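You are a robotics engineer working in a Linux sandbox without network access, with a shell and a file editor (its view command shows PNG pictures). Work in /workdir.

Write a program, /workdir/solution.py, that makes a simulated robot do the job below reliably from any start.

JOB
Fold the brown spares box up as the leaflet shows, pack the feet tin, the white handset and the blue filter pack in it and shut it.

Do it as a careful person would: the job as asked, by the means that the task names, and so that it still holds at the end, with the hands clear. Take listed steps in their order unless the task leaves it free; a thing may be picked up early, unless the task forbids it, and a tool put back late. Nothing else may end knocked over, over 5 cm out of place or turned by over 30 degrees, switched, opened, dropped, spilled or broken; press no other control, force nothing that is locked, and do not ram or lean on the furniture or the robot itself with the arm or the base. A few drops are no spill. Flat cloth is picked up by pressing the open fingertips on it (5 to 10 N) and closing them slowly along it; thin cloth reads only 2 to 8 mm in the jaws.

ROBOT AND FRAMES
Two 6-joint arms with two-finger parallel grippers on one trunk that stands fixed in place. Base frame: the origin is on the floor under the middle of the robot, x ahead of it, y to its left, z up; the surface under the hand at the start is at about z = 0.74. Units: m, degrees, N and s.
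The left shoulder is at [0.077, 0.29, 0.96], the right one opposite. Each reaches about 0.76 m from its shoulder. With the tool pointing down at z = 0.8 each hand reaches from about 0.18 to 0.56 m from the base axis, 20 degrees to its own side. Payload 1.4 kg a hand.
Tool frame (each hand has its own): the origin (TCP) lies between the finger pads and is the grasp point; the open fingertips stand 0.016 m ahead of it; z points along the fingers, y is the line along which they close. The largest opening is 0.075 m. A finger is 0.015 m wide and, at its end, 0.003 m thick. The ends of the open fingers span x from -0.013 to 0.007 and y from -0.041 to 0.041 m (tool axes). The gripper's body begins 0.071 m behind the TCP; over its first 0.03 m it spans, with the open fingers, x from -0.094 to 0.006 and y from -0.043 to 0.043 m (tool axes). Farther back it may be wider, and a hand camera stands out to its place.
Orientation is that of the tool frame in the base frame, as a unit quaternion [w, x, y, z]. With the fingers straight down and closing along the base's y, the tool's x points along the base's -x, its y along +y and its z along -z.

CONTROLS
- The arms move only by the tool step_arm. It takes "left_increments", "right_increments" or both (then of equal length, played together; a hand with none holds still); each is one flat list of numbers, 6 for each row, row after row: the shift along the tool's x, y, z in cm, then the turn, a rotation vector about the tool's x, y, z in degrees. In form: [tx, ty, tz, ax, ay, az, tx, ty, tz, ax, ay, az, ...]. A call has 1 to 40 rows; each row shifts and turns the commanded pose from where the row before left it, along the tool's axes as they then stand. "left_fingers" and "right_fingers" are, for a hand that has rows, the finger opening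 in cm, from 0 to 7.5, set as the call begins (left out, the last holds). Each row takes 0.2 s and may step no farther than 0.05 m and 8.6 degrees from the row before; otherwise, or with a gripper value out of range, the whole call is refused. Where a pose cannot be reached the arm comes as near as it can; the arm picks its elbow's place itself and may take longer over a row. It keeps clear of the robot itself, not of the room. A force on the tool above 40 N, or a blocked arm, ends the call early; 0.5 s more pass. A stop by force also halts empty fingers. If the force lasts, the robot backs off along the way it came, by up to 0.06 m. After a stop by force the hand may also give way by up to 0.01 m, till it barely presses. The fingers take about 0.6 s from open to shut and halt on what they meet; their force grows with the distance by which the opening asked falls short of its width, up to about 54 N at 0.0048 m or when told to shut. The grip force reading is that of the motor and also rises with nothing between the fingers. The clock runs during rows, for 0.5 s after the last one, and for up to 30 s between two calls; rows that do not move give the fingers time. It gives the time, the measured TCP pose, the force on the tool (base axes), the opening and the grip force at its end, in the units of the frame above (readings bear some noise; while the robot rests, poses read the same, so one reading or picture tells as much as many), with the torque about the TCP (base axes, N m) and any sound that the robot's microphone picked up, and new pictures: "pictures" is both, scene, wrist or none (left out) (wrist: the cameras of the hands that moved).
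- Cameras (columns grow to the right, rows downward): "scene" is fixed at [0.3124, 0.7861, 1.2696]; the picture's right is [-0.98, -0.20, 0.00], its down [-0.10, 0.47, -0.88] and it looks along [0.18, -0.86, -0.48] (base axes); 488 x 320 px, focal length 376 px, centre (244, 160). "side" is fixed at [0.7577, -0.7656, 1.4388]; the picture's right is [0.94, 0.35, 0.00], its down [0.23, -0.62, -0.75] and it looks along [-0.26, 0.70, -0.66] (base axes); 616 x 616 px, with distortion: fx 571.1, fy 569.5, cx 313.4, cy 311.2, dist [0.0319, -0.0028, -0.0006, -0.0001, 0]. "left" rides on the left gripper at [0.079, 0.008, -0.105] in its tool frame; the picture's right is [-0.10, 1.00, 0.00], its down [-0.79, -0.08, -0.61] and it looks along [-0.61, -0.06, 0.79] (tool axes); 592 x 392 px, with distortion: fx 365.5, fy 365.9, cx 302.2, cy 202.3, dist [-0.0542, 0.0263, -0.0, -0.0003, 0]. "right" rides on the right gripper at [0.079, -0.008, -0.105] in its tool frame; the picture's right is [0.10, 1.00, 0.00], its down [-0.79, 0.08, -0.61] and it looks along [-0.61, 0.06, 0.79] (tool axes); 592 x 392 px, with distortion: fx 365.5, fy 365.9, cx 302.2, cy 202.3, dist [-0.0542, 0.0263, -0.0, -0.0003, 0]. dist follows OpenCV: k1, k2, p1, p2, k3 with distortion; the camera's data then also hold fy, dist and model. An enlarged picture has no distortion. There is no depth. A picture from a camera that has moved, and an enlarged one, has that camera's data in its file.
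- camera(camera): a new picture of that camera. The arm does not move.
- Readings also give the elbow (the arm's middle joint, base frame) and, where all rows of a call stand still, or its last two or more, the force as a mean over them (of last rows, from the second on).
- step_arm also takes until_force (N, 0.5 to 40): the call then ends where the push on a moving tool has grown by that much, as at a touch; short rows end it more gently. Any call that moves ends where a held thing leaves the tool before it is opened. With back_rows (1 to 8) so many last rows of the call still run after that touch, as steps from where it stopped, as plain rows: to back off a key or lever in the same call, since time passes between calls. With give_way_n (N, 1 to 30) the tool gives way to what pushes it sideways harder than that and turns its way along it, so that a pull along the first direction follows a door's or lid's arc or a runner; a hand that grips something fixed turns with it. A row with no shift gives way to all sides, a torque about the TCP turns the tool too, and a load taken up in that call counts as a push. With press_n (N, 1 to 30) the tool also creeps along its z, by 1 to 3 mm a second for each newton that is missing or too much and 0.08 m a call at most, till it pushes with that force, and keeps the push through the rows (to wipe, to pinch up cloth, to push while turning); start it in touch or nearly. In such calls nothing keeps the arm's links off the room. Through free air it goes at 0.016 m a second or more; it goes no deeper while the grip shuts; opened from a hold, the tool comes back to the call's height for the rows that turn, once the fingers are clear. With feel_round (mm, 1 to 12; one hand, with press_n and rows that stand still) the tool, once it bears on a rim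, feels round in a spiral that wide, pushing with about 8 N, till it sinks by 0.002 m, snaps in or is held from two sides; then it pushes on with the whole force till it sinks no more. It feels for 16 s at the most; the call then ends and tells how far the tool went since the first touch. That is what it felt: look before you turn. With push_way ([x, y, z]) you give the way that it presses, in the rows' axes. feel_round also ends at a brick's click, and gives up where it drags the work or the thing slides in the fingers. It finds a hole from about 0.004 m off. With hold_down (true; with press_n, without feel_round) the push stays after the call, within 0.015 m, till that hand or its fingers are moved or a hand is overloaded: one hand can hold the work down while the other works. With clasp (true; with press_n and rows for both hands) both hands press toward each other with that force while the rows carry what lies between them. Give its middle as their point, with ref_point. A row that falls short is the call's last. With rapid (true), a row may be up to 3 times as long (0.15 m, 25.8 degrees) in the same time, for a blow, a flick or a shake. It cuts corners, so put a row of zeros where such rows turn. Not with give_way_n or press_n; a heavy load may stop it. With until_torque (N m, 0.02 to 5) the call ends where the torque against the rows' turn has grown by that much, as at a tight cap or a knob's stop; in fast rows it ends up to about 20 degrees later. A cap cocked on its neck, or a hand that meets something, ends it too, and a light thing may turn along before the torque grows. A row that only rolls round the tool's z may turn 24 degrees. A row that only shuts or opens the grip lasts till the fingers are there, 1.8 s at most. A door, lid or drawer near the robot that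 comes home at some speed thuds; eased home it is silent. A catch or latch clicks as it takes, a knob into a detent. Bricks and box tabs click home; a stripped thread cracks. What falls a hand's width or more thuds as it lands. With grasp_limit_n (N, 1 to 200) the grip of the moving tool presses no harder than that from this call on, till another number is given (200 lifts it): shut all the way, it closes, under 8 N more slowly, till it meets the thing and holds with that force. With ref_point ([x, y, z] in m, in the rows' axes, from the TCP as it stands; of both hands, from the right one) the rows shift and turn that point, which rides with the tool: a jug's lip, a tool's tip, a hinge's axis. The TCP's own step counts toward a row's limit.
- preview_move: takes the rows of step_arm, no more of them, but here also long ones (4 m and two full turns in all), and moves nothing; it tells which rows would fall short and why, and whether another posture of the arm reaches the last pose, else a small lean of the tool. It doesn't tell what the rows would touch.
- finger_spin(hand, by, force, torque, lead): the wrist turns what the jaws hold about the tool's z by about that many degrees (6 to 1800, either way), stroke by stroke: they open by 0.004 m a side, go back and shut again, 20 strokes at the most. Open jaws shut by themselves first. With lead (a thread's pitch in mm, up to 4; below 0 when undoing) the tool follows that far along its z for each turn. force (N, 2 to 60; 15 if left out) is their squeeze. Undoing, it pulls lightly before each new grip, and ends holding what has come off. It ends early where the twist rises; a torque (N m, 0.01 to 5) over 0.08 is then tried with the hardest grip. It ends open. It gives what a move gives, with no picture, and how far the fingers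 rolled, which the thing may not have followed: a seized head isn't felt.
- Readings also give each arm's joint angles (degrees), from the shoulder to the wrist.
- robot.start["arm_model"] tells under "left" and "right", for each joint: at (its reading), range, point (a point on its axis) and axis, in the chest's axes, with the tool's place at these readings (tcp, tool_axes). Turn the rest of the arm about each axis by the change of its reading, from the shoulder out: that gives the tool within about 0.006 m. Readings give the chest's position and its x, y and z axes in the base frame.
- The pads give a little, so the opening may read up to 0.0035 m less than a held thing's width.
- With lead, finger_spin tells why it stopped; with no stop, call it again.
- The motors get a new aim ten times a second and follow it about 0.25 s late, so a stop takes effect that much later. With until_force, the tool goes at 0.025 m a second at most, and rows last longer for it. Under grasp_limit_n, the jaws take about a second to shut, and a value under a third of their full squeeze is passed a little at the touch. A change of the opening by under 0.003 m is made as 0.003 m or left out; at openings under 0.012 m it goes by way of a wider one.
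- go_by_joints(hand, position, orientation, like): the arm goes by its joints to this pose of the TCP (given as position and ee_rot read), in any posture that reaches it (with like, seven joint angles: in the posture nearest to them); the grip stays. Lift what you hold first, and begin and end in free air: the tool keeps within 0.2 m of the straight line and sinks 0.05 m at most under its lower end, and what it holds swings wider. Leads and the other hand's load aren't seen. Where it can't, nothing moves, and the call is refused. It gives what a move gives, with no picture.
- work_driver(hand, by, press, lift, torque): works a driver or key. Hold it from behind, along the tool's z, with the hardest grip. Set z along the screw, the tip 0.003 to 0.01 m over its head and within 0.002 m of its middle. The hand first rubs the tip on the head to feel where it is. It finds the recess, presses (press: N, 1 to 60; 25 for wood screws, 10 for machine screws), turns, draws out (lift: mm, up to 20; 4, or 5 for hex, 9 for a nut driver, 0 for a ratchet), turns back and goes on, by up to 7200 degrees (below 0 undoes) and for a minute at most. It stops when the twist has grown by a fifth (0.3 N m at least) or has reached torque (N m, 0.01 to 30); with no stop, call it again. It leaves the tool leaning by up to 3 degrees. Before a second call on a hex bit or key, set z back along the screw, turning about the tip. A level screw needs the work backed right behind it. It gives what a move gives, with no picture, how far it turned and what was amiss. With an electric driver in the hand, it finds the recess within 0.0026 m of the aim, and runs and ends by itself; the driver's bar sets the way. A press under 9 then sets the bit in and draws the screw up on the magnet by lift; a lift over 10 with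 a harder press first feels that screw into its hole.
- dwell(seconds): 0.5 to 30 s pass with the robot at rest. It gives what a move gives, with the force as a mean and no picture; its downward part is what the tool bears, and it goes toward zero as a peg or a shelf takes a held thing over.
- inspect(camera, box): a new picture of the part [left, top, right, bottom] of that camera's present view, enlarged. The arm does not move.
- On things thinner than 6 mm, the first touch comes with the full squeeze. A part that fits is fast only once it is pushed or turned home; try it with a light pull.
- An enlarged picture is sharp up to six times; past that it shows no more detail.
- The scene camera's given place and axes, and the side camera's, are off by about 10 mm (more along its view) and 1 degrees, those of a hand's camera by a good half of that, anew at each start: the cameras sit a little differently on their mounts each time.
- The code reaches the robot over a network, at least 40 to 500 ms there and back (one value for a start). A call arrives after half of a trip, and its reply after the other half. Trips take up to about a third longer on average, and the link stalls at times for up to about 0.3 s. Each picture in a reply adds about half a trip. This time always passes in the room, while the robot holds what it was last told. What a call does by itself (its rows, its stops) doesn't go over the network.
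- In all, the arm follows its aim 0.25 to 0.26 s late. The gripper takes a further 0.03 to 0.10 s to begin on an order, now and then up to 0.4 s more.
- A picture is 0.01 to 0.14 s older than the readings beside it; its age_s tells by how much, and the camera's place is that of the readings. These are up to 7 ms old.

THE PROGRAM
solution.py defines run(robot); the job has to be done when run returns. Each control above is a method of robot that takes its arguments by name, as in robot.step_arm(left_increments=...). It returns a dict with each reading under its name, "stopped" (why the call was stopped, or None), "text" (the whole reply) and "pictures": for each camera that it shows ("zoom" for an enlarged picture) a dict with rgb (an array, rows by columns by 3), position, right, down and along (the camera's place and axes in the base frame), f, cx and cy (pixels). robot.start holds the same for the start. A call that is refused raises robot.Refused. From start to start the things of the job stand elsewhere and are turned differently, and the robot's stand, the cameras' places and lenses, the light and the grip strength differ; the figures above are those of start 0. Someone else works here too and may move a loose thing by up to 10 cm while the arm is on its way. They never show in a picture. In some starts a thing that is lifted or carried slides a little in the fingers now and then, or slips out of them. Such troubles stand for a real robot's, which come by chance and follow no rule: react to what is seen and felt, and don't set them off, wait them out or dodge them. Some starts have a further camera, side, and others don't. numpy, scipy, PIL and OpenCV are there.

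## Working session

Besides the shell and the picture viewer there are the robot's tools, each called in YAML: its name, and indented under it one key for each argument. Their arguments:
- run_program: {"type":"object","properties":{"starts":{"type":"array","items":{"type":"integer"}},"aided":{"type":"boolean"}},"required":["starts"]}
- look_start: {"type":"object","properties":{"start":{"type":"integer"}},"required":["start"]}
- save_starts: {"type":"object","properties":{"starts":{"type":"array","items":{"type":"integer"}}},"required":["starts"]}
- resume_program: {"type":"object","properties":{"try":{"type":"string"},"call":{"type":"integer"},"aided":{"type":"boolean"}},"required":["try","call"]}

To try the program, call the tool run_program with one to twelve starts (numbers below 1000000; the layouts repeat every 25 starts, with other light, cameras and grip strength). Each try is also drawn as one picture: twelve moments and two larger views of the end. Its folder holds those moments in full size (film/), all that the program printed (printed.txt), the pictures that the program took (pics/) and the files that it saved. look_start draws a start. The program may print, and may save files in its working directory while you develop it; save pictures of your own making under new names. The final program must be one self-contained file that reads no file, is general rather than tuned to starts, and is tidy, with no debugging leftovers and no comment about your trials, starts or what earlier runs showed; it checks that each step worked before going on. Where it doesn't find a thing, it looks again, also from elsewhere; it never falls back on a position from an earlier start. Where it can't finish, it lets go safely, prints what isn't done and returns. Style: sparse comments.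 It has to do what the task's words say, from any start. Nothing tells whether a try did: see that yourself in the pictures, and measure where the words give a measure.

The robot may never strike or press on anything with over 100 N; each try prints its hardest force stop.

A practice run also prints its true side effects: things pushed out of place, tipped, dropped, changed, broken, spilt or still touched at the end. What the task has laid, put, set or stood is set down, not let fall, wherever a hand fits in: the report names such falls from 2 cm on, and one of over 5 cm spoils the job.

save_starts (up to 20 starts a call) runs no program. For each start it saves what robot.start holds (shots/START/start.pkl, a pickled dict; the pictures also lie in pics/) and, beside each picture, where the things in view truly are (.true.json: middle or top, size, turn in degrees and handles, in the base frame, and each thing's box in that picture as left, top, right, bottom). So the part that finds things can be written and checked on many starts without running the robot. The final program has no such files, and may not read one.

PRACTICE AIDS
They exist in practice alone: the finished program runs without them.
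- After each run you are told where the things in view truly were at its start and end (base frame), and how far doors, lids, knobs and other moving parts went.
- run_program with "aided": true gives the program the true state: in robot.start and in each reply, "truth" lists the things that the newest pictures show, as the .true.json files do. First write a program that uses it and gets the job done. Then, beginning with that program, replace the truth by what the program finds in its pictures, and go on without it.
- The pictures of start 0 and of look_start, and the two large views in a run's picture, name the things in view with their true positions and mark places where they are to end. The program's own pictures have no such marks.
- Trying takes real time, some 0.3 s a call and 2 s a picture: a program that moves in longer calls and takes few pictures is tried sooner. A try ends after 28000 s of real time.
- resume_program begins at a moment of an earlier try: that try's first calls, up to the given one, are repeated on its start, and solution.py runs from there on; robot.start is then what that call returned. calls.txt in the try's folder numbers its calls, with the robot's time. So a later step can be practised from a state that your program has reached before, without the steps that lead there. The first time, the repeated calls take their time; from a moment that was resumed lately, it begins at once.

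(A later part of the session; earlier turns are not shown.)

```bash
cd /workdir && cat src/*.py
```

```text
import cv2
import numpy as np
from scipy.spatial.distance import cdist
from scipy.spatial.transform import Rotation

TABLE = 0.74
HANDS = {"left": 1, "right": -1}
UP = np.array([0.0, 0.0, 1.0])


class Failed(Exception):
    """A step that could not be done."""


def vec(*values):
    return np.array(values, float)


def unit(v):
    return np.asarray(v, float) / (np.linalg.norm(v) + 1e-12)


def cross(a, b):
    return vec(a[1] * b[2] - a[2] * b[1], a[2] * b[0] - a[0] * b[2], a[0] * b[1] - a[1] * b[0])


def wrap(degrees, period=360.0):
    return (degrees + period / 2) % period - period / 2


def rot(axis, angle):
    c, s = np.cos(angle), np.sin(angle)
    i, j = (axis + 1) % 3, (axis + 2) % 3
    R = np.eye(3)
    R[i, i] = R[j, j] = c
    R[j, i], R[i, j] = s, -s
    return R


def exp_rot(w):
    return cv2.Rodrigues(np.array(w, float))[0]


def log_rot(R):
    return Rotation.from_matrix(R).as_rotvec()


def between(a, b, t):
    """The pose a fraction t of the way from pose a to pose b."""
    return a[0] + (b[0] - a[0]) * t, a[1] @ exp_rot(log_rot(a[1].T @ b[1]) * t)


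def raised(pose, height):
    return pose[0] + UP * height, pose[1]


# ---------------------------------------------------------------- arm model
# Poses are (point, axes); the point is the middle between the fingertips.

TIP = vec(0.001, 0.0, 0.016)
JOINT_LOW = np.radians([-140, -88, 16, -88, -88, -118])
JOINT_HIGH = np.radians([140, 118, 175, 88, 88, 118])
JOINT_AXES = (2, 1, 1, 1, 2, 0)
LINKS = np.array([[0.02, 0, 0], [0, 0, 0.264], [0.245, 0, 0.06], [0.0741, 0, 0], [0, 0, 0],
                  [0.1663 + TIP[2], 0, -0.044 - TIP[0]]])
FLANGE = np.array([[0, 0, 1.0], [0, 1, 0], [-1, 0, 0]])


def arm_base(hand):
    return vec(0.06, 0.3 * HANDS[hand], 0.96)


def chain(hand, q):
    """Joint points, joint axes and the tool's pose."""
    p, R, points, axes = arm_base(hand), np.eye(3), [], []
    for axis, angle, link in zip(JOINT_AXES, q - vec(0, 0, np.pi / 2, 0, 0, 0), LINKS):
        points.append(p)
        axes.append(R[:, axis])
        R = R @ rot(axis, angle)
        p = p + R @ link
    return np.array(points), np.array(axes), p, R @ FLANGE


def solve_joints(hand, p, R):
    """Closed-form inverse of chain; out of reach shows as an elbow below its limit."""
    wrist = p - R @ (TIP + (0.044, 0, 0.1663)) - arm_base(hand)
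    turn = np.arctan2(wrist[1], wrist[0])
    local = rot(2, -turn) @ R @ FLANGE.T
    swing = np.arcsin(np.clip(local[1, 0], -1, 1))
    pitch = np.arctan2(-local[2, 0], local[0, 0])
    rest = rot(2, -swing) @ rot(1, -pitch) @ local
    r = np.hypot(wrist[0], wrist[1]) - LINKS[0, 0] - LINKS[3, 0] * np.cos(pitch)
    z = wrist[2] + LINKS[3, 0] * np.sin(pitch)
    upper, fore = LINKS[1, 2], np.linalg.norm(LINKS[2])
    c = (r * r + z * z - upper ** 2 - fore ** 2) / (2 * upper * fore)
    bend = np.arccos(np.clip(c, -1, 1)) - 3 * max(c - 1, 0)
    shoulder = np.arctan2(r, z) - np.arctan2(fore * np.sin(bend), upper + fore * np.cos(bend))
    elbow = bend + np.arctan2(LINKS[2, 2], LINKS[2, 0])
    return vec(turn, shoulder, elbow, pitch - shoulder - elbow + np.pi / 2, swing,
               np.arctan2(rest[2, 1], rest[1, 1]))


def gravity_load(hand, q):
    P, A, _, R = chain(hand, q)
    masses = ((1.2, (P[1] + P[2]) / 2), (0.85, (P[2] + P[3]) / 2), (0.8, P[4]),
              (0.6, P[4] + 0.06 * R[:, 2]))
    load = np.zeros(6)
    for j in range(1, 5):
        lever = sum(m * (c - P[j]) for m, c in masses[j - 1:])
        load[j] = 9.81 * (A[j, 1] * lever[0] - A[j, 0] * lever[1])
    return load


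def friction_band(hand, q):
    """How far each joint trails its command while it moves."""
    return np.radians(vec(0.35, 0.2 + 0.16 * abs(gravity_load(hand, q)[1]), 0.95, 1.2, 0.92, 0.97))


# Calibration: joint offsets, base shift, base tilt, camera shift, camera turn, sag, play.
ARM_SIGMA = np.r_[np.radians([1, 1, 1, 4, 4, 4]), [0.015] * 3, [0.012] * 2, [0.006] * 3,
                  [0.011] * 3, 0.5, 0.4]
SAG = np.radians([0, 0.05, 0.06, 0.45, 0.4, 0])
PLAY = np.radians([0.17, 0.1, 0.02, 0.06, 0.12, 0.06])


def true_pose(hand, q, cal, way=0.0):
    """The tool's pose for motor angles q; way is the direction each joint last moved in."""
    load = gravity_load(hand, q) - vec(0, 9, 4.5, 0, 0, 0)
    _, _, p, R = chain(hand, q + cal[:6] + SAG * (1 + cal[17]) * load - PLAY * (1 + cal[18]) * way)
    tilt, centre = exp_rot((cal[9], cal[10], 0)), vec(0.35, 0.1 * HANDS[hand], 0.8)
    return centre + tilt @ (p - centre) + cal[6:9], tilt @ R


def motor_joints(hand, pose, cal):
    p, R = pose
    for _ in range(5):
        q = solve_joints(hand, p, R) - cal[:6]
        if q[2] + cal[2] < JOINT_LOW[2]:
            break
        got_p, got_R = true_pose(hand, q, cal)
        if np.linalg.norm(pose[0] - got_p) < 1e-4:
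            break
        p, R = p + pose[0] - got_p, pose[1] @ got_R.T @ R
    return q


def joint_margin(q):
    room = np.minimum(q - JOINT_LOW, JOINT_HIGH - q)
    room[2] = (room[2] - 0.1) / 2
    return np.degrees(room.min())


def tool_axes(heading, lean=0.0, toward=0.0):
    """Fingers down with their flared side toward heading, then leant to point toward a bearing."""
    t = np.radians(toward)
    return (exp_rot(np.radians(lean) * vec(np.sin(t), -np.cos(t), 0))
            @ rot(2, np.radians(heading)) @ np.diag([-1.0, 1, -1]))


class Frame:
    """Level axes on the table, in mm and degrees; they may be mirrored."""

    def __init__(self, origin, ex, ey):
        self.origin, self.axes = origin, np.column_stack([ex, ey, UP])
        self.mirror = np.sign(cross(ex, ey)[2])

    def at(self, x, y, z=0.0):
        return self.origin + self.axes @ (x, y, z) / 1000

    def local(self, point):
        return 1000 * (point - self.origin) @ self.axes

    def sub(self, x, y, ex, ey):
        return Frame(self.at(x, y), self.axes[:, :2] @ ex, self.axes[:, :2] @ ey)

    def pose(self, x, y, z, heading, lean_x=0.0, lean_y=0.0, aside=0.0, push=(0, 0, 0), share=1.0):
        """Flared side toward heading, fingers pointing along x and y by the leans.

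        With aside, the tool's middle lies that far from the point along the closing line, toward x.
        """
        heading, lean_x, lean_y = np.radians([heading, lean_x, lean_y])
        R = self.axes @ rot(1, -lean_x) @ rot(0, lean_y) @ rot(2, heading) * (-1, self.mirror, -1)
        shift = -np.sign(np.sin(heading)) * self.mirror * aside / 1000 * R[:, 1]
        force = self.axes @ push
        return self.at(x, y, z) + shift, R, np.r_[force, share * cross(force, shift)]


# ---------------------------------------------------------------- motion

def joint_load(hand, q, push):
    """The joint torques that give a force and a torque at the fingertips."""
    points, axes, p, _ = chain(hand, q)
    return np.cross(axes, p - points) @ push[:3] + axes @ push[3:]


class Arms:
    """Moves both tools along true paths, leading each joint by its friction."""

    def __init__(self, robot):
        self.robot = robot
        self.reading = robot.start
        self.cal = {h: np.zeros(len(ARM_SIGMA)) for h in HANDS}
        self.command = {h: self.read_pose(h) for h in HANDS}
        self.way = {h: np.zeros(6) for h in HANDS}
        self.goal = {h: None for h in HANDS}
        self.aimed = {h: self.joints(h) for h in HANDS}
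        self.leading = {h: np.zeros(6) for h in HANDS}

    def read_pose(self, hand):
        return chain(hand, self.joints(hand))[2:]

    def joints(self, hand):
        """The joint readings, refined by the finer position reading."""
        a = self.reading[hand + "_joint angles"]
        side = HANDS[hand]
        q = np.radians([-side * a[0], a[1], a[3], a[4], side * (a[5] - 90), -side * a[6]])
        points, axes, p, R = chain(hand, q)
        J = np.cross(axes, p - points)
        return q + J @ np.linalg.solve(J.T @ J, self.reading[hand + "_position"] + R @ TIP - p)

    def pose(self, hand):
        q = self.joints(hand)
        if self.goal[hand]:
            q = q - SAG * joint_load(hand, q, self.goal[hand][2])
        return true_pose(hand, q, self.cal[hand], self.way[hand])

    def opening(self, hand):
        return 1000 * self.reading[hand + "_gripper_width"]

    def margin(self, hand, pose):
        return joint_margin(motor_joints(hand, pose, self.cal[hand]))

    def send(self, commands, **options):
        """Plays equally long lists of commanded poses, split to fit the limits of a row."""
        rows = {h: [] for h in commands}
        ends = []
        last = {h: self.command[h] for h in commands}
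        for i in range(len(next(iter(commands.values())))):
            parts = int(max(max(np.linalg.norm(c[i][0] - last[h][0]) / 0.045,
                                np.linalg.norm(log_rot(last[h][1].T @ c[i][1])) / 0.145)
                            for h, c in commands.items())) + 1
            first = dict(last)
            for k in range(1, parts + 1):
                for h, c in commands.items():
                    (p0, R0), (p, R) = last[h], between(first[h], c[i], k / parts)
                    shift = R0.T @ (p - R @ TIP - p0 + R0 @ TIP)
                    rows[h].append(np.r_[100 * shift, np.degrees(log_rot(R0.T @ R))])
                    last[h] = (p, R)
                ends.append(dict(last))
        for i in range(0, len(ends), 40):
            before = {h: self.joints(h) for h in HANDS}
            call = {h + "_increments": np.ravel(r[i:i + 40]).tolist() for h, r in rows.items()}
            check = self.robot.preview_move(**call)["text"]
            if "fall short" in check:
                raise Failed(check)
            self.reading = self.robot.step_arm(**call, **options)
            self.command.update(ends[min(i + 40, len(ends)) - 1])
            for h in HANDS:
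                self.way[h] = np.clip(self.way[h] + (self.joints(h) - before[h]) / PLAY, -1, 1)
                trail = solve_joints(h, *self.command[h]) - self.joints(h)
                sliding = np.abs(trail) > 0.6 * friction_band(h, self.joints(h))
                moved = np.abs(self.joints(h) - before[h]) > 0.003
                self.way[h] = np.where(sliding & moved, np.sign(trail), self.way[h])
            if self.reading["stopped"]:
                print("STOP", self.reading["stopped"])
                self.command = {h: self.read_pose(h) for h in HANDS}
                self.goal = {h: None for h in HANDS}
                return False
        return True

    def lead(self, hand, pose, push):
        """The command that makes the soft joints reach a pose and push with a force."""
        q = motor_joints(hand, pose, self.cal[hand])
        if joint_margin(q) < -2:
            raise Failed(f"a pose of the {hand} hand is out of reach {pose[0]} {np.degrees(q)}")
        moving = np.abs(q - self.aimed[hand]) > 0.001
        self.leading[hand] = np.where(moving, np.sign(q - self.aimed[hand]), self.leading[hand])
        self.aimed[hand] = np.where(moving, q, self.aimed[hand])
        aim = (q + self.leading[hand] * (0.85 * friction_band(hand, q) + PLAY) - DROOP
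               + joint_load(hand, q, push) * (1 / STIFFNESS + SAG))
        return chain(hand, np.clip(aim, JOINT_LOW + 0.03, JOINT_HIGH - 0.03))[2:]

    def travel(self, goals, **options):
        """Goes through free air by the joints, so that no wrist turns past its limit."""
        paths = {}
        for h, goal in goals.items():
            start = (self.goal[h] or self.pose(h))[:2]
            q0, q1 = (motor_joints(h, pose[:2], self.cal[h]) for pose in (start, goal))
            paths[h] = []
            for t in (0.2, 0.4, 0.6, 0.8):
                paths[h].append(true_pose(h, q0 + t * (q1 - q0), self.cal[h]))
            paths[h].append(goal)
        return self.move(paths, step=0.04, turn=8, **options)

    def bear(self, hand, push, pose=None, **options):
        """Pushes from where the hand stands, or from a pose close by."""
        self.goal[hand] = (*(pose or self.pose(hand))[:2], np.r_[push, 0, 0, 0][:6])
        self.aimed[hand] = motor_joints(hand, self.goal[hand][:2], self.cal[hand])
        self.leading[hand] = np.zeros(6)
        return self.move({hand: [self.goal[hand]]}, **options)

    def move(self, paths, step=0.03, turn=6.0, rest=1, fingers=None, **options):
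        """Moves each hand through its waypoints (point, axes[, push]); the hands share the legs."""
        legs = max(len(w) for w in paths.values())
        commands = {h: [] for h in paths}
        for i in range(legs):
            last = {h: self.goal[h] or (*self.pose(h), np.zeros(6)) for h in paths}
            to = {h: (*w[min(i, len(w) - 1)], np.zeros(6))[:3] for h, w in paths.items()}
            n = int(max(max(np.linalg.norm(to[h][0] - last[h][0]) / step,
                            np.degrees(np.linalg.norm(log_rot(last[h][1].T @ to[h][1]))) / turn)
                        for h in paths)) + 1
            for h in paths:
                for t in np.arange(1, n + 1) / n:
                    push = last[h][2] + t * (to[h][2] - last[h][2])
                    commands[h].append(self.lead(h, between(last[h], to[h], t), push))
            self.goal.update(to)
        options.update({h + "_fingers": w / 10 for h, w in (fingers or {}).items()})
        return self.send({h: c + c[-1:] * rest for h, c in commands.items()}, **options)


STIFFNESS = vec(75, 75, 75, 20, 11, 11)
DROOP = np.radians([0, 0.12, 0.25, 0, 0, 0])


# ---------------------------------------------------------------- choosing postures

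HAND_BALLS = np.array([[-10, 35, -12, 6], [-10, -35, -12, 6], [40, 38, -76, 6], [40, -38, -76, 6],
                       [-92, 20, -77, 12], [-92, -20, -77, 12], [-48, 0, -135, 36],
                       [87, 0, -135, 18], [-45, 0, -182, 36]]) / 1000
BALL_RADII = np.r_[HAND_BALLS[:, 3], 0.035, 0.052, 0.04]


def arm_room(hand, poses, opening, cal):
    """For many poses at once: the joints' margin in degrees, and balls that cover the arm."""
    p, R = np.array([w[0] for w in poses]) - cal[6:9], np.array([w[1] for w in poses])
    wrist = p - R @ (TIP + (0.044, 0, 0.1663))
    reach = wrist - arm_base(hand)
    span = np.hypot(reach[:, 0], reach[:, 1])
    out = reach * (1, 1, 0) / span[:, None]
    side = np.cross(UP, out)
    swing = np.arcsin(np.clip((R[:, :, 2] * side).sum(1), -1, 1))
    pitch = np.arctan2(-R[:, 2, 2], (R[:, :, 2] * out).sum(1))
    along = np.cos(pitch)[:, None] * out - np.sin(pitch)[:, None] * UP
    back = np.cross(along, side)
    roll = np.arctan2((R[:, :, 1] * back).sum(1), -(R[:, :, 0] * back).sum(1))
    r = span - LINKS[0, 0] - LINKS[3, 0] * np.cos(pitch)
    z = reach[:, 2] + LINKS[3, 0] * np.sin(pitch)
    upper, fore = LINKS[1, 2], np.linalg.norm(LINKS[2])
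    c = (r * r + z * z - upper ** 2 - fore ** 2) / (2 * upper * fore)
    bend = np.arccos(np.clip(c, -1, 1)) - 3 * np.maximum(c - 1, 0)
    shoulder = np.arctan2(r, z) - np.arctan2(fore * np.sin(bend), upper + fore * np.cos(bend))
    elbow = bend + np.arctan2(LINKS[2, 2], LINKS[2, 0])
    q = np.c_[0 * r, shoulder, elbow, pitch - shoulder - elbow + np.pi / 2, swing, roll] - cal[:6]
    room = np.minimum(q - JOINT_LOW, JOINT_HIGH - q)
    room[:, 2] = (room[:, 2] - 0.1) / 2
    local = HAND_BALLS[:, :3] + np.sign(HAND_BALLS[:, 1:2]) * vec(0, opening / 2000, 0)
    knuckle = wrist - 0.068 * along
    forearm = np.sin(shoulder + bend)[:, None] * out + np.cos(shoulder + bend)[:, None] * UP
    balls = np.concatenate([p[:, None] + local @ R.transpose(0, 2, 1),
                            np.stack([wrist + 0.068 * back, knuckle, knuckle - 0.12 * forearm], 1)], 1)
    return np.degrees(room.min(1)), balls


def tightness(arms, moves):
    """The least room, in mm, that the hands' (poses, opening) leave; a degree counts as 2.5 mm."""
    if isinstance(moves, list):
        return min(tightness(arms, stage) for stage in moves)
    room, covers = [], []
    for hand, (poses, opening) in moves.items():
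        margin, balls = arm_room(hand, poses, opening, arms.cal[hand])
        outside = np.maximum(np.maximum(balls - (0.162, 0.47, 0.88), (-1, -0.47, 0.76) - balls), 0)
        room += [2.5 * margin.min(), 1000 * (np.linalg.norm(outside, axis=2) - BALL_RADII).min() - 8,
                 1000 * (balls[:, 6:, 2] - BALL_RADII[6:] - TABLE).min() - 35]
        covers.append(balls.reshape(-1, 3))
    if len(covers) == 2:
        a, b = [np.resize(BALL_RADII, len(c)) for c in covers]
        room.append(1000 * (cdist(*covers) - a[:, None] - b).min() - 10)
    return min(room)


def choose(arms, make, ranges, enough=25.0):
    """Picks values, each from (low, liked, high, cost of straying), that leave the arms room."""
    low, liked, high, weight = np.array(ranges, float).T
    rng = np.random.default_rng(0)

    def worth(x):
        stray = (x - liked) / np.maximum(high - liked, liked - low).clip(1e-6)
        return min(tightness(arms, make(*x)), enough) - weight @ stray ** 2

    tried = [(worth(x), x) for x in [liked, *rng.uniform(low, high, (60, len(low)))]]
    for spread in (0.25, 0.18, 0.12, 0.08, 0.05):
        tried = sorted(tried, key=lambda t: -t[0])[:5]
        for _, x in tried * 8:
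            x = np.clip(x + spread * (high - low) * rng.normal(size=len(x)) * (rng.random(len(x)) < 0.6),
                        low, high)
            tried.append((worth(x), x))
    best = max(tried, key=lambda t: t[0])[1]
    return best, tightness(arms, make(*best))
```

```bash
cd /workdir && cat exp/dev.py exp/e3.py exp/e4.py exp/b2.py
```

```text
import pickle, traceback, builtins
_out=open('out.txt','w')
def print(*a): builtins.print(*a,file=_out,flush=True)
np.set_printoptions(precision=1, suppress=True, linewidth=200)
SHORT = {'right side':'sR','left side':'sL','right front ear':'feR','left front ear':'feL','right back ear':'beR','left back ear':'beL','front wall':'fw','wall top':'wt','inner wall':'iw','back wall':'bw','lid':'lid','right lid wing':'wR','left lid wing':'wL','lid flap':'fl'}
class Log:
    def __init__(s,robot):
        s._r=robot; s.start=robot.start; s.Refused=robot.Refused; s.T={}; s.log=[('start',{},s.strip(robot.start))]
    def strip(s,r):
        s.T.update({t['name']:t for t in r.get('truth',[])}); s.fresh={t['name'] for t in r.get('truth',[])}
        return {k:v for k,v in r.items() if k!='pictures'}
    def __getattr__(s,n):
        def f(**k):
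            r=getattr(s._r,n)(**k); s.log.append((n,k,s.strip(r)))
            for key in r:
                if 'sound' in key or 'heard' in key: print('   [%d]'%(len(s.log)-1),key,r[key])
            return r
        return f
    def save(s): pickle.dump(s.log,open('log.pkl','wb'))
    def state(s,full=False):
        b=s.T.get('brown spares box')
        if not b: return ''
        d={'box':f"{b['centre'][0]:.3f},{b['centre'][1]:.3f},{b['yaw']:.0f}"+(f" tilt{b['tilt']}" if b['tilt'] else '')}
        d.update({v:str(round(s.T['brown spares box '+k]['now'])) for k,v in SHORT.items() if 'brown spares box '+k in s.T})
        old={} if full else s.__dict__.get('old',{});s.old=d
        return ' '.join(f'{k}={v}' for k,v in d.items() if old.get(k,'0')!=v)
P=dict(pictures='scene')
class Job:
    def __init__(s,robot):
        s.R=Log(robot);s.arms=A=Arms(s.R)
        A.cal['left'][:11]=np.r_[np.radians([-.4,-.35,-.14,.6,1.1,-3.3]),.0018,.0043,-.003,.0042,.0063]
        A.cal['right'][:11]=np.r_[np.radians([.2,1.18,-1.19,-4.9,-1.6,2.6]),-.0239,.0009,.0054,-.001,-.0048]
        if 'SIM' in globals(): A.cal={h:np.r_[np.zeros(17),-1,-1] for h in HANDS};SAG[:]=0;PLAY[:]=1e-5;DROOP[:]=0
        s.front,s.back='left','right';s.marks={};s.n0=0
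        if 'STATE' in globals():
            m=pickle.loads(STATE);s.n0=m['call'];A.__dict__.update(m['arms']);s.R.T=m['T']
        s.sync()
    def ang(s,k): return s.R.T['brown spares box '+{v:n for n,v in SHORT.items()}[k]]['now']
    def mark(s,name):
        s.marks[name]=pickle.dumps(dict(call=s.n0+len(s.R.log)-1,T=s.R.T,arms={k:v for k,v in s.arms.__dict__.items() if k not in('robot','reading')}))
        pickle.dump(s.marks,open('marks.pkl','wb'))
    def sync(s):
        b=s.R.T['brown spares box'];Rb=rot(2,np.radians(b['yaw']))
        s.box=Frame(vec(*b['centre'][:2],.74),Rb[:,0],Rb[:,1])
    def sh(s,t,h=None,F=None):
        A=s.arms;x=[]
        if h: x=[F.local(A.pose(h)[0]),'w%.0f'%A.opening(h),np.array(A.reading[h+'_force'])@F.axes]
        print(len(s.R.log)-1,t,*x,s.R.state())
    def park(s,hands=HANDS):
        s.arms.travel({k:(vec(.36,.3*HANDS[k],.9),tool_axes(0)) for k in hands},**P);s.sync()
    def drag(s,to,yaw1):
        A=s.arms;B=s.box;yaw=np.arctan2(*B.axes[1::-1,0]);d=np.radians(wrap(yaw1-np.degrees(yaw)))
        def at(t,z,N=0):
            Rb=rot(2,yaw+d*t);F=Frame(B.origin+(vec(*to,.74)-B.origin)*t,Rb[:,0],Rb[:,1])
            return {'left':F.pose(50,-30,z,180,push=(0,0,-N)),'right':F.pose(50,220,z,180,push=(0,0,-N))}
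        go=lambda L,**k:A.move({h:[x[h] for x in L] for h in HANDS},**k)
        go([at(0,60),at(0,12)],fingers={h:40 for h in HANDS});go([at(0,1),at(0,1,7)],step=.004)
        go([at(t,2,7) for t in (.33,.66,1)]+[at(1,2),at(1,50)],step=.008,**P);s.sync();s.sh('dragged')
    def lift(s,h,F,L,span,top,back=14,grip=17):
        A=s.arms;w=min(75,L+8+back)
        def make(y,pitch,flip): return {h:([F.pose(-back,y,3,np.sign(flip+1e-9)*90,r,pitch,w/2) for r in (-2,top)],w)}
        (y,pitch,flip),room=choose(A,make,[span,(-20,0,20,10),(-1,0,1,0)]);H=np.sign(flip+1e-9)*90
        print('lift',y,pitch,H,room)
        at=lambda b,r,w,N=0:F.pose(*b,H,r,pitch,w/2,(0,0,-N))
        def inner():
            p,T=A.pose(h);return F.local(p-np.sign(T[:,1]@F.axes[:,0])*T[:,1]*A.opening(h)/2000)
        z=6*abs(np.sin(np.radians(pitch)))
        A.travel({h:at((-back,y,90),-2,w)},fingers={h:w})
        for k,r1 in enumerate((25,top)):
            A.move({h:[at((-back,y,14),-2,w)]})
            A.move({h:[at((-back,y,z+1),-2,w)]},step=.004)
            A.bear(h,-20*UP);b=inner()
            A.bear(h,-20*UP,at(b,-2,L-b[0]),rest=2,fingers={h:0},grasp_limit_n=grip);b=inner()
            A.move({h:[at(b,r,L-b[0],25) for r in np.linspace(-2,r1,6)]},turn=8,**P);s.sh('roll',h,F)
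            b=inner();A.move({h:[at(b,r1,A.opening(h),8)]},rest=0)
            A.move({h:[at(b+(0,0,3),r1,w),at(b+(0,0,6),r1/2,w)]},fingers={h:w},rest=0)
        A.move({h:[at((-back,y,90),0,w)]},**P);s.sh('up')
    def hold(s,h,pose):
        A=s.arms
        A.move({h:[raised(pose,.012)]},step=.02,rest=0);A.move({h:[pose]},step=.005);A.bear(h,-18*UP)
    def release(s,h):
        A=s.arms;p=A.pose(h);A.move({h:[p,raised(p,.01),raised(p,.09)]},**P)
    def over(s,h,F,L,width,span,spot,top=175,a0=20):
        A=s.arms;o='left' if h=='right' else 'right';r=L-11
        def path(y,pitch,H,l0,l1,angles):
            out=[]
            for a in angles:
                t=np.radians(a);f=width*.85/r;tt=max(t,1.57)
                out.append(F.pose(r*np.cos(t)+4*np.sin(t),y,2+r*np.sin(t)-4*np.cos(t),H,l0+(l1-l0)*np.clip((a-30)/120,0,1),pitch,push=(-f*np.sin(tt),0,f*np.cos(tt))))
            return out
        def make(y,pitch,H,l0,l1,u,v,hh,lu,lv):
            return {h:([F.pose(L+14,y,6,H,l0,pitch)]+path(y,pitch,H,l0,l1,(90,top)),0),o:([s.box.pose(u,v,2,hh,lu,lv)],0)}
        sg=1 if o==s.front else -1
        x,room=choose(A,make,[span[:4],(-30,0,30,3),(span[4]-25,span[4],span[4]+25,5),(-30,-20,15,8),(-10,20,40,3),*spot,(60,180,300,0),(-30,0,10,2),(-35,sg*10,35,2)])
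        print('over',x,room);y,pitch,H,l0,l1=x[:5]
        A.travel({o:raised(make(*x)[o][0][0],.09),h:F.pose(L+14,y,80,H,l0,pitch)},fingers={h:0,o:0},grasp_limit_n=200)
        s.hold(o,make(*x)[o][0][0])
        z=5+6*abs(np.sin(np.radians(pitch)))
        A.move({h:[F.pose(L+14,y,20,H,l0,pitch),F.pose(L+10,y,z,H,l0,pitch),F.pose(L-6,y,z,H,l0,pitch)]},step=.008,**P)
        for an in ((20,30,45,60),np.linspace(75,top,6)):
            A.move({h:path(*x[:5],an)},step=.006,**P);s.sh(an[-1],h,F)
        for k in range(2):
            p=F.local(A.pose(h)[0]);t=np.arctan2(p[2],p[0]);rr=np.hypot(p[0],p[2]);t=min(t+.25,np.radians(top))
            A.move({h:[F.pose(rr*np.cos(t),p[1],rr*np.sin(t),H,l1,pitch,push=(-7*np.sin(t),0,9*np.cos(t)))]},step=.004,**P);s.sh('more',h,F)
        A.move({h:[w[:2] for w in path(*x[:5],(120,80))]+[F.pose(20,y,80,H,0,pitch)]},**P);s.sh('free')
        s.release(o)
    def ear(s,k,e,top):
        A=s.arms;h,o=(s.front,s.back)[::-e];F=s.box.sub(k*86.5,e*83.2,(-k,0),(0,e));r=36 if e>0 else 42
        turn=.75 if k>0 else 0
        lean=np.radians(90-s.ang('sR' if k>0 else 'sL'))
        def path(H,lx,ly,angles):
            out=[]
            for a in angles:
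                t=np.radians(a);f=.9*(a>0)
                out.append(F.pose(r*np.sin(t)-7*np.cos(t),r*np.cos(t)+7*np.sin(t),22,H-turn*a,lx,ly,push=(f*np.cos(t),-f*np.sin(t),0)))
            return out
        def make(H,lx,ly,u,v,hh,lu,lv):
            return {h:([F.pose(-14-45*np.sin(lean),r,82,H+10*turn,lx,ly)]+path(H,lx,ly,(-25,60,top)),0),o:([s.box.pose(u,-e*v,2,hh,lu,lv)],0)}
        x,room=choose(A,make,[(25,60,75,2) if k>0 else (-210,-180,-160,2),(-25,0,25,5),(-30,-15,15,5),(-40,0,40,1),(20,45,50,3),(60,180,300,0),(-30,0,10,2),(-35,e*10,35,2)])
        print('ear',x,room)
        first=F.pose(-14-45*np.sin(lean),r,22,x[0]+10*turn,*x[1:3]);H=make(*x)[o][0][0]
        A.travel({o:raised(H,.09),h:raised(first,.06)},fingers={h:0,o:0});s.hold(o,H)
        A.move({h:[first]},step=.015,**P)
        for an in ((0,20,40,60),(80,100,120,135,top)):
            A.move({h:path(*x[:3],an)},step=.008,**P);s.sh(an[-1],h,F)
        b=[w[:2] for w in path(*x[:3],(120,90,60))]
        A.move({h:b+[raised(b[-1],.06)]},**P);s.sh('free');s.release(o);s.sync()
    def wall(s):
        A=s.arms;h,o=s.front,s.back;F=s.box.sub(0,-86.5,(0,-1),(-1,0))
        D=lambda a:vec(np.cos(np.radians(a)),np.sin(np.radians(a)))
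        def at(a,f,lean,w,push=0,r=31):
            b=45.1*D(a)+6.7*D(a+f/2)+r*D(a+f)+1.5*D(a+f-90)+(0,1.5);n=push*D(a+f+90)
            return F.pose(b[0],0,max(b[1],6),90,lean,0,w/2,(n[0],0,n[1]))
        def make(u,v,hh,lu,lv):
            return {h:([at(60,80,-50,42),at(90,180,0,11)],42),o:([s.box.pose(u,v,2,hh,lu,lv)],0)}
        x,room=choose(A,make,[(-20,0,20,1),(20,35,45,3),(150,200,260,0),(-30,0,10,2),(-35,-20,0,2)]);print('wall',x,room)
        H=make(*x)[o][0][0];first=F.pose(108,0,8,90,0,0,21)
        A.travel({o:raised(H,.09),h:raised(first,.08)},fingers={h:42,o:0},grasp_limit_n=200);s.hold(o,H)
        A.move({h:[first]},step=.015,**P);s.sh('down',h,F)
        for W,w in (([F.pose(86,0,8,90,0,0,21),at(10,35,-20,42,1),at(28,42,-40,42,1.5)],42),([at(55,42,-45,42,1.5),at(88,42,-45,42,2)],42),([at(92,70,-38,42,3),at(92,100,-22,42,3)],42),([at(92,120,-10,34,3),at(92,140,0,30,3)],30),([at(90,180,0,11)],0)):
            A.move({h:W},step=.008,fingers={h:w},rest=2,**P);s.sh('w',h,F)
            s.R.inspect(camera='side',box=[170,170,370,370])
        print([k for k in A.reading if k not in s.R.start])
        A.move({h:[at(90,180,0,11)]},fingers={h:35},rest=2);s.release(h);s.release(o);s.sh('done');s.sync()
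def run(robot):
    J=Job(robot)
    try: body(J)
    except Exception: print(traceback.format_exc()[-500:])
    finally: J.R.save()
def sind(a): return np.sin(np.radians(a))
def cosd(a): return np.cos(np.radians(a))
def sync(s):
    T=s.R.T;b=T['brown spares box'];y=np.radians(b['yaw']);R2=rot(2,y)[:2,:2];M=[[1,0,0],[0,1,0],[0,0,.057]];r=[0,0,0]
    for n,p in (('right side',(.0865,0)),('left side',(-.0865,0)),('back wall',(0,.0865)),('front wall',(0,-.0865))):
        if 'brown spares box '+n in s.R.fresh:
            d=R2@p;M+=[[1,0,-d[1]],[0,1,d[0]]];r+=list(vec(*T['brown spares box '+n]['pivot'][:2])-b['centre'][:2]-d)
    x=np.linalg.lstsq(M,r,rcond=None)[0];Rb=rot(2,y+x[2]);s.box=Frame(vec(*(b['centre'][:2]+x[:2]),.74),Rb[:,0],Rb[:,1])
Job.sync=sync
def crease(s,h,mk,key,L,span,rho=33,top=170,goal=70,bmax=48,grip=17,n=5,press=0,geo=None):
    A=s.arms;F=mk();w0=75
    def make(y,pitch,flip): return {h:([F.pose(-bb,y,z,np.sign(flip+1e-9)*90,r,pitch,w/2) for bb,z,r,w in ((22,70,0,75),(22,3,-2,75),(22,3,rho,55),(45,3,rho,15))],w0)}
    (y,pitch,flip),room=choose(A,make,[span,(-20,0,20,10),(-1,0,1,0)]);H=np.sign(flip+1e-9)*90
    print('crease',key,np.r_[y,pitch,H,room])
    at=lambda b,r,w,N=0,sh=1:F.pose(*b,H,r,pitch,w/2,(0,0,-N),sh)
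    def inner():
        p,T=A.pose(h);return F.local(p-np.sign(T[:,1]@F.axes[:,0])*T[:,1]*A.opening(h)/2000)
    def sh(t): print(len(s.R.log)-1,t,inner(),'w%.0f'%A.opening(h),np.round(np.array(A.reading[h+'_force'])@F.axes),s.R.state())
    z=6*abs(sind(pitch))
    for k in range(n):
        a0=s.ang(key) if not geo else geo()
        if a0>goal: break
        xe=max(L*cosd(a0),0)+1.5*sind(a0);back=min(69-xe,bmax if a0>10 else 22);r0=2 if a0>50 else -2
        if k==0: A.travel({h:at((-back,y,70),-2,w0)},fingers={h:w0})
        A.move({h:[at((-back,y,14),r0,w0)]})
        A.move({h:[at((-back,y,z+1),r0,w0)]},step=.004)
        wr=at((0,0,0),r0,w0,20,1 if a0>50 else .7 if a0>10 else .1)[2];A.bear(h,wr);b=inner();b[2]=z+3
        A.bear(h,wr,at(b,r0,xe-b[0]),rest=2,fingers={h:xe-b[0]-8},grasp_limit_n=grip if a0<10 else 12,**P);b[:2]=inner()[:2];sh('shut')
        B=A.opening(h)-xe;W=lambda r:B*cosd(r)+np.sqrt(max(L*L-(L*sind(a0)+B*sind(r)-(B+xe)*sind(r0))**2,0))+1.5*sind(a0)
        r1=rho if a0>10 or geo else 26
        for rr in ([(r0,r1)] if a0<25 else [(r0,r1*.5),(r1*.5,r1)]):
            ok=A.move({h:[at(b,r,W(r)-3,25) for r in np.linspace(*rr,6 if a0<25 else 3)[1:]]},turn=8,fingers={h:W(rr[1])-6},**P);sh('roll')
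        wf=max(B*sind(top)/sind(top-r1)+4,12)
        while ok and a0>=25 and A.opening(h)>wf+3:
            w=max(A.opening(h)-9,wf);before=A.opening(h)
            ok=A.move({h:[at(b,r1,w,25)]},fingers={h:w},**P);sh('close')
            if A.opening(h)>before-3: ok=False
        if ok and press and B>42:
            A.move({h:[at(b,r1,A.opening(h)+4,25)]},fingers={h:A.opening(h)+4},grasp_limit_n=200)
            for r1 in (25,17,10):
                A.move({h:[at(b,r1,A.opening(h),press)]},**P);sh('flat')
        w=A.opening(h)
        for t in ((.35,.7,1) if w<40 else (.5,1)):
            A.move({h:[at(b,r1*(1-t),w+(w0-w)*t,20 if t<1 else 8)]},fingers={h:w+(w0-w)*t},turn=8,rest=0)
        A.move({h:[at(b,0,w0),at(b+(0,0,12),0,w0)]},**P);sh('free');s.sync();F=mk()
        if ok and press and B>42: break
    A.move({h:[raised(A.goal[h],.07)]},**P)
def shift(s,to,yaw1,N=7,u=50):
    A=s.arms;B=s.box;yaw=np.arctan2(*B.axes[1::-1,0]);d=np.radians(wrap(yaw1-np.degrees(yaw)));spots={'left':(u,-20),'right':(u,215)}
    def fr(t):
        Rb=rot(2,yaw+d*t);return Frame(B.origin+(vec(*to,.74)-B.origin)*t,Rb[:,0],Rb[:,1])
    def at(t,z,N=0,mu=0): return {h:(*fr(t).pose(*p,z,180)[:2],np.r_[N*(mu*unit(fr(t+.1).at(*p)-fr(t).at(*p))-UP),0,0,0]) for h,p in spots.items()}
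    go=lambda L,**k:A.move({h:[x[h] for x in L] for h in HANDS},**k)
    def rep(t):
        s.sync();print(t,[(s.box.local(A.pose(h)[0]),vec(*A.reading[h+'_force'])) for h in HANDS],s.R.state())
    A.travel(at(0,80),fingers={h:40 for h in HANDS});go([at(0,12)]);go([at(0,3),at(0,3,N)],step=.004,**P);rep(0)
    for t in (.33,.66,1): go([at(t,3,N,.7)],step=.008,**P);rep(t)
    go([at(1,3),at(1,80)],step=.008,**P);s.sync();s.sh('dragged')
def zoom(s,p,r=70,cam='side'):
    c=s.R.start['pictures'].get(cam) or s.R.camera(camera=cam)['pictures'][cam];d=p-c['position'];u,v=c['cx']+c['f']*(d@c['right'])/(d@c['along']),c['cy']+c['f']*(d@c['down'])/(d@c['along'])
    s.R.inspect(camera=cam,box=[int(u-r),int(v-r),int(u+r),int(v+r)])
def flatten(s,h,o,F,N=30):
    A=s.arms;H=s.box.pose(0,62,2,180,0,-28)
    A.travel({o:raised(H,.09),h:F.pose(35,-35,80,90,0,10)},fingers={h:0,o:0},grasp_limit_n=200);s.hold(o,H)
    A.move({h:[F.pose(35,-35,32,90,0,10)]+[F.pose(36*cosd(a)+4*sind(a),-35,2+36*sind(a)-4*cosd(a),90,0,10,push=(-3*sind(a),0,3*cosd(a))) for a in (80,100,120,135)]},step=.006,**P);s.sh('fl',h,F)
    for n in (10,20,30,36):
        A.bear(h,F.axes@(-.2*n,0,-n),rest=2,**P);s.sh('press',h,F)
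    A.bear(h,0*UP);s.release(h);s.release(o);s.sh('free');s.sync()
def square(s,h,F):
    A=s.arms;at=lambda z,w,N=0:F.pose(-3,-20,z,90,5,0,w/2,(0,0,-N))
    A.travel({h:F.pose(5,-20,80,90)},fingers={h:44},grasp_limit_n=6);A.move({h:[F.pose(5,-20,20,90),F.pose(-2,-20,14,90,10)]})
    A.move({h:[F.pose(-2,-20,14,90,10)]},fingers={h:3},rest=3,**P);s.sh('square',h,F)
    A.move({h:[F.pose(0,-20,20,90)]},fingers={h:44});A.move({h:[F.pose(5,-20,80,90)]},**P);s.sh('free');s.sync()
def wall(s):
    A=s.arms;h,o=s.front,s.back;F=s.box.sub(0,-86.5,(0,-1),(-1,0));D=lambda a:vec(cosd(a),sind(a));G={}
    def Z(): zoom(s,s.box.at(0,-80,30),60) if 'SIM' not in globals() else SIM.snap(eye=(-.5,-.05,.1),at=(0,-.09,.035),fl=1000,size=(330,220))
    def corner(a,f): return 45.1*D(a)+6.7*D(a+f*.3)+(0,1.5)
    def held(a,lean,r=24):
        b=corner(a,90+lean-a)+r*D(90+lean);n=(3 if a>5 else 0)*D(a+90);return F.pose(b[0],-15,b[1],G['H'],lean,push=(n[0],0,n[1]))
    def behind(a,lean,w,r=38,f=3):
        b=r*D(a)+1.5*D(a-90)+(0,1.5);n=f*D(a+90);return F.pose(b[0],G['Y'],b[1],G['H'],lean,G['P']*(1+lean/42),-w/2,(n[0],0,n[1]-4*(f==0 and w>10)))
    def make(Y,H,Pi,u,v,hh,lu,lv,py,ph,px,pl):
        G.update(Y=Y,H=np.sign(H+1e-9)*90,P=Pi)
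        return [{h:([held(90,20),held(45,20,65),behind(90,0,30),behind(50,-42,75)],42),o:([s.box.pose(u,v,2,hh,lu,lv)],0)},{h:([behind(90,0,10,18)],10),o:([F.pose(-4,py,z,ph,px,pl) for z in (45,70)],3)}]
    x,room=choose(A,make,[(18,20,22,2),(.5,.7,1,0),(-12,-10,0,4),(-20,0,20,1),(20,50,60,3),(150,180,260,0),(-30,0,10,2),(-40,-20,0,2),(-76,-65,-50,0),(120,136,170,1),(10,28,32,1),(0,22,30,1)]);print('wall',x,room)
    M=make(*x);H=M[0][o][0][0];top=M[1][o][0];f0=s.ang('wt')+s.ang('iw');Y=G['Y']
    A.travel({o:raised(H,.09),h:held(0,f0-90,80)},fingers={h:36,o:0},grasp_limit_n=200);s.hold(o,H)
    A.move({h:[held(0,f0-90)]},step=.015);A.move({h:[held(0,f0-90)]},fingers={h:0},grasp_limit_n=15,rest=3,**P);s.sh('grip',h,F)
    A.move({h:[held(a,min(f0-90+a*.7,20)) for a in (15,30,45,60,75,90)]},step=.008,**P);s.sh('raised',h,F)
    A.move({h:[held(70,20)[:2],held(45,20)[:2]]},step=.008);A.move({h:[held(45,20)[:2]]},fingers={h:40},rest=2);A.move({h:[held(45,20,65)[:2]]},**P);s.sh('let go');a=s.ang('fw')
    s.sync();F=s.box.sub(0,-86.5,(0,-1),(-1,0))
    A.move({h:[F.pose(55,Y,95,G['H'],0,0,-37),F.pose(60,Y,45,G['H'],-42,0,-37),behind(a-15,-42,75)[:2]]},fingers={h:75},**P);Z()
    for W,w in (([behind(b,-42,75) for b in (60,75,90)],75),([behind(90,-42,58)],58),([behind(90,-42,42)],42),([behind(90,-20,42,33,1),behind(90,0,42,31,0)],42),([behind(90,0,32,26,0)],32),([behind(90,0,24,20,0)],24),([behind(90,0,16,18,0)],16),([behind(90,0,10,18,0)],7)):
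        A.move({h:W},step=.008,fingers={h:w},rest=2,grasp_limit_n=10,**P);s.sh('w',h,F);Z()
    s.release(o);A.travel({o:raised(top[1],.02)},fingers={o:3});A.move({o:[top[1],raised(top[0],.012)]},step=.01,**P);s.sh('over',o,F);Z()
    A.move({o:[raised(top[0],.004)]},step=.004)
    for n in (15,25,33): A.bear(o,-n*UP,rest=2,**P);s.sh('press',o,F)
    Z();s.mark('pressed');A.bear(o,0*UP);s.release(o);s.sh('top free')
    A.bear(h,0*UP);A.move({h:[A.goal[h]]},fingers={h:35},rest=2);s.release(h);s.sh('done');s.sync();Z()
def body(J):
    J.park()
    for k,n in ((1,'wR'),(-1,'wL')):
        crease(J,'right',lambda:J.box.sub(k*82.1,225,(k,0),(0,1)),n,36.6,(-30,0,30,3),top=175,goal=89,bmax=42)
    crease(J,'right',lambda:J.box.sub(0,294.6,(0,1),(-1,0)),'fl',36.8,(-15,0,15,3),top=175,goal=90,bmax=42)
    J.park();J.mark('wings')
    for k,n in ((1,'sR'),(-1,'sL')):
        crease(J,'left',lambda:J.box.sub(k*86.5,0,(k,0),(0,1)),n,45,(-50,0,50,3),top=145,goal=74,bmax=44)
    J.park();J.mark('sides')
    for e in (1,-1):
        for k in (1,-1): J.ear(k,e,150)
    J.park();J.mark('ears');print('EARS',J.R.state(1))
    for k in (1,-1): square(J,'left',J.box.sub(k*86.5,0,(k,0),(0,1)))
    J.mark('square');wall(J);J.park();J.mark('wall');print(J.R.state(1))
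```

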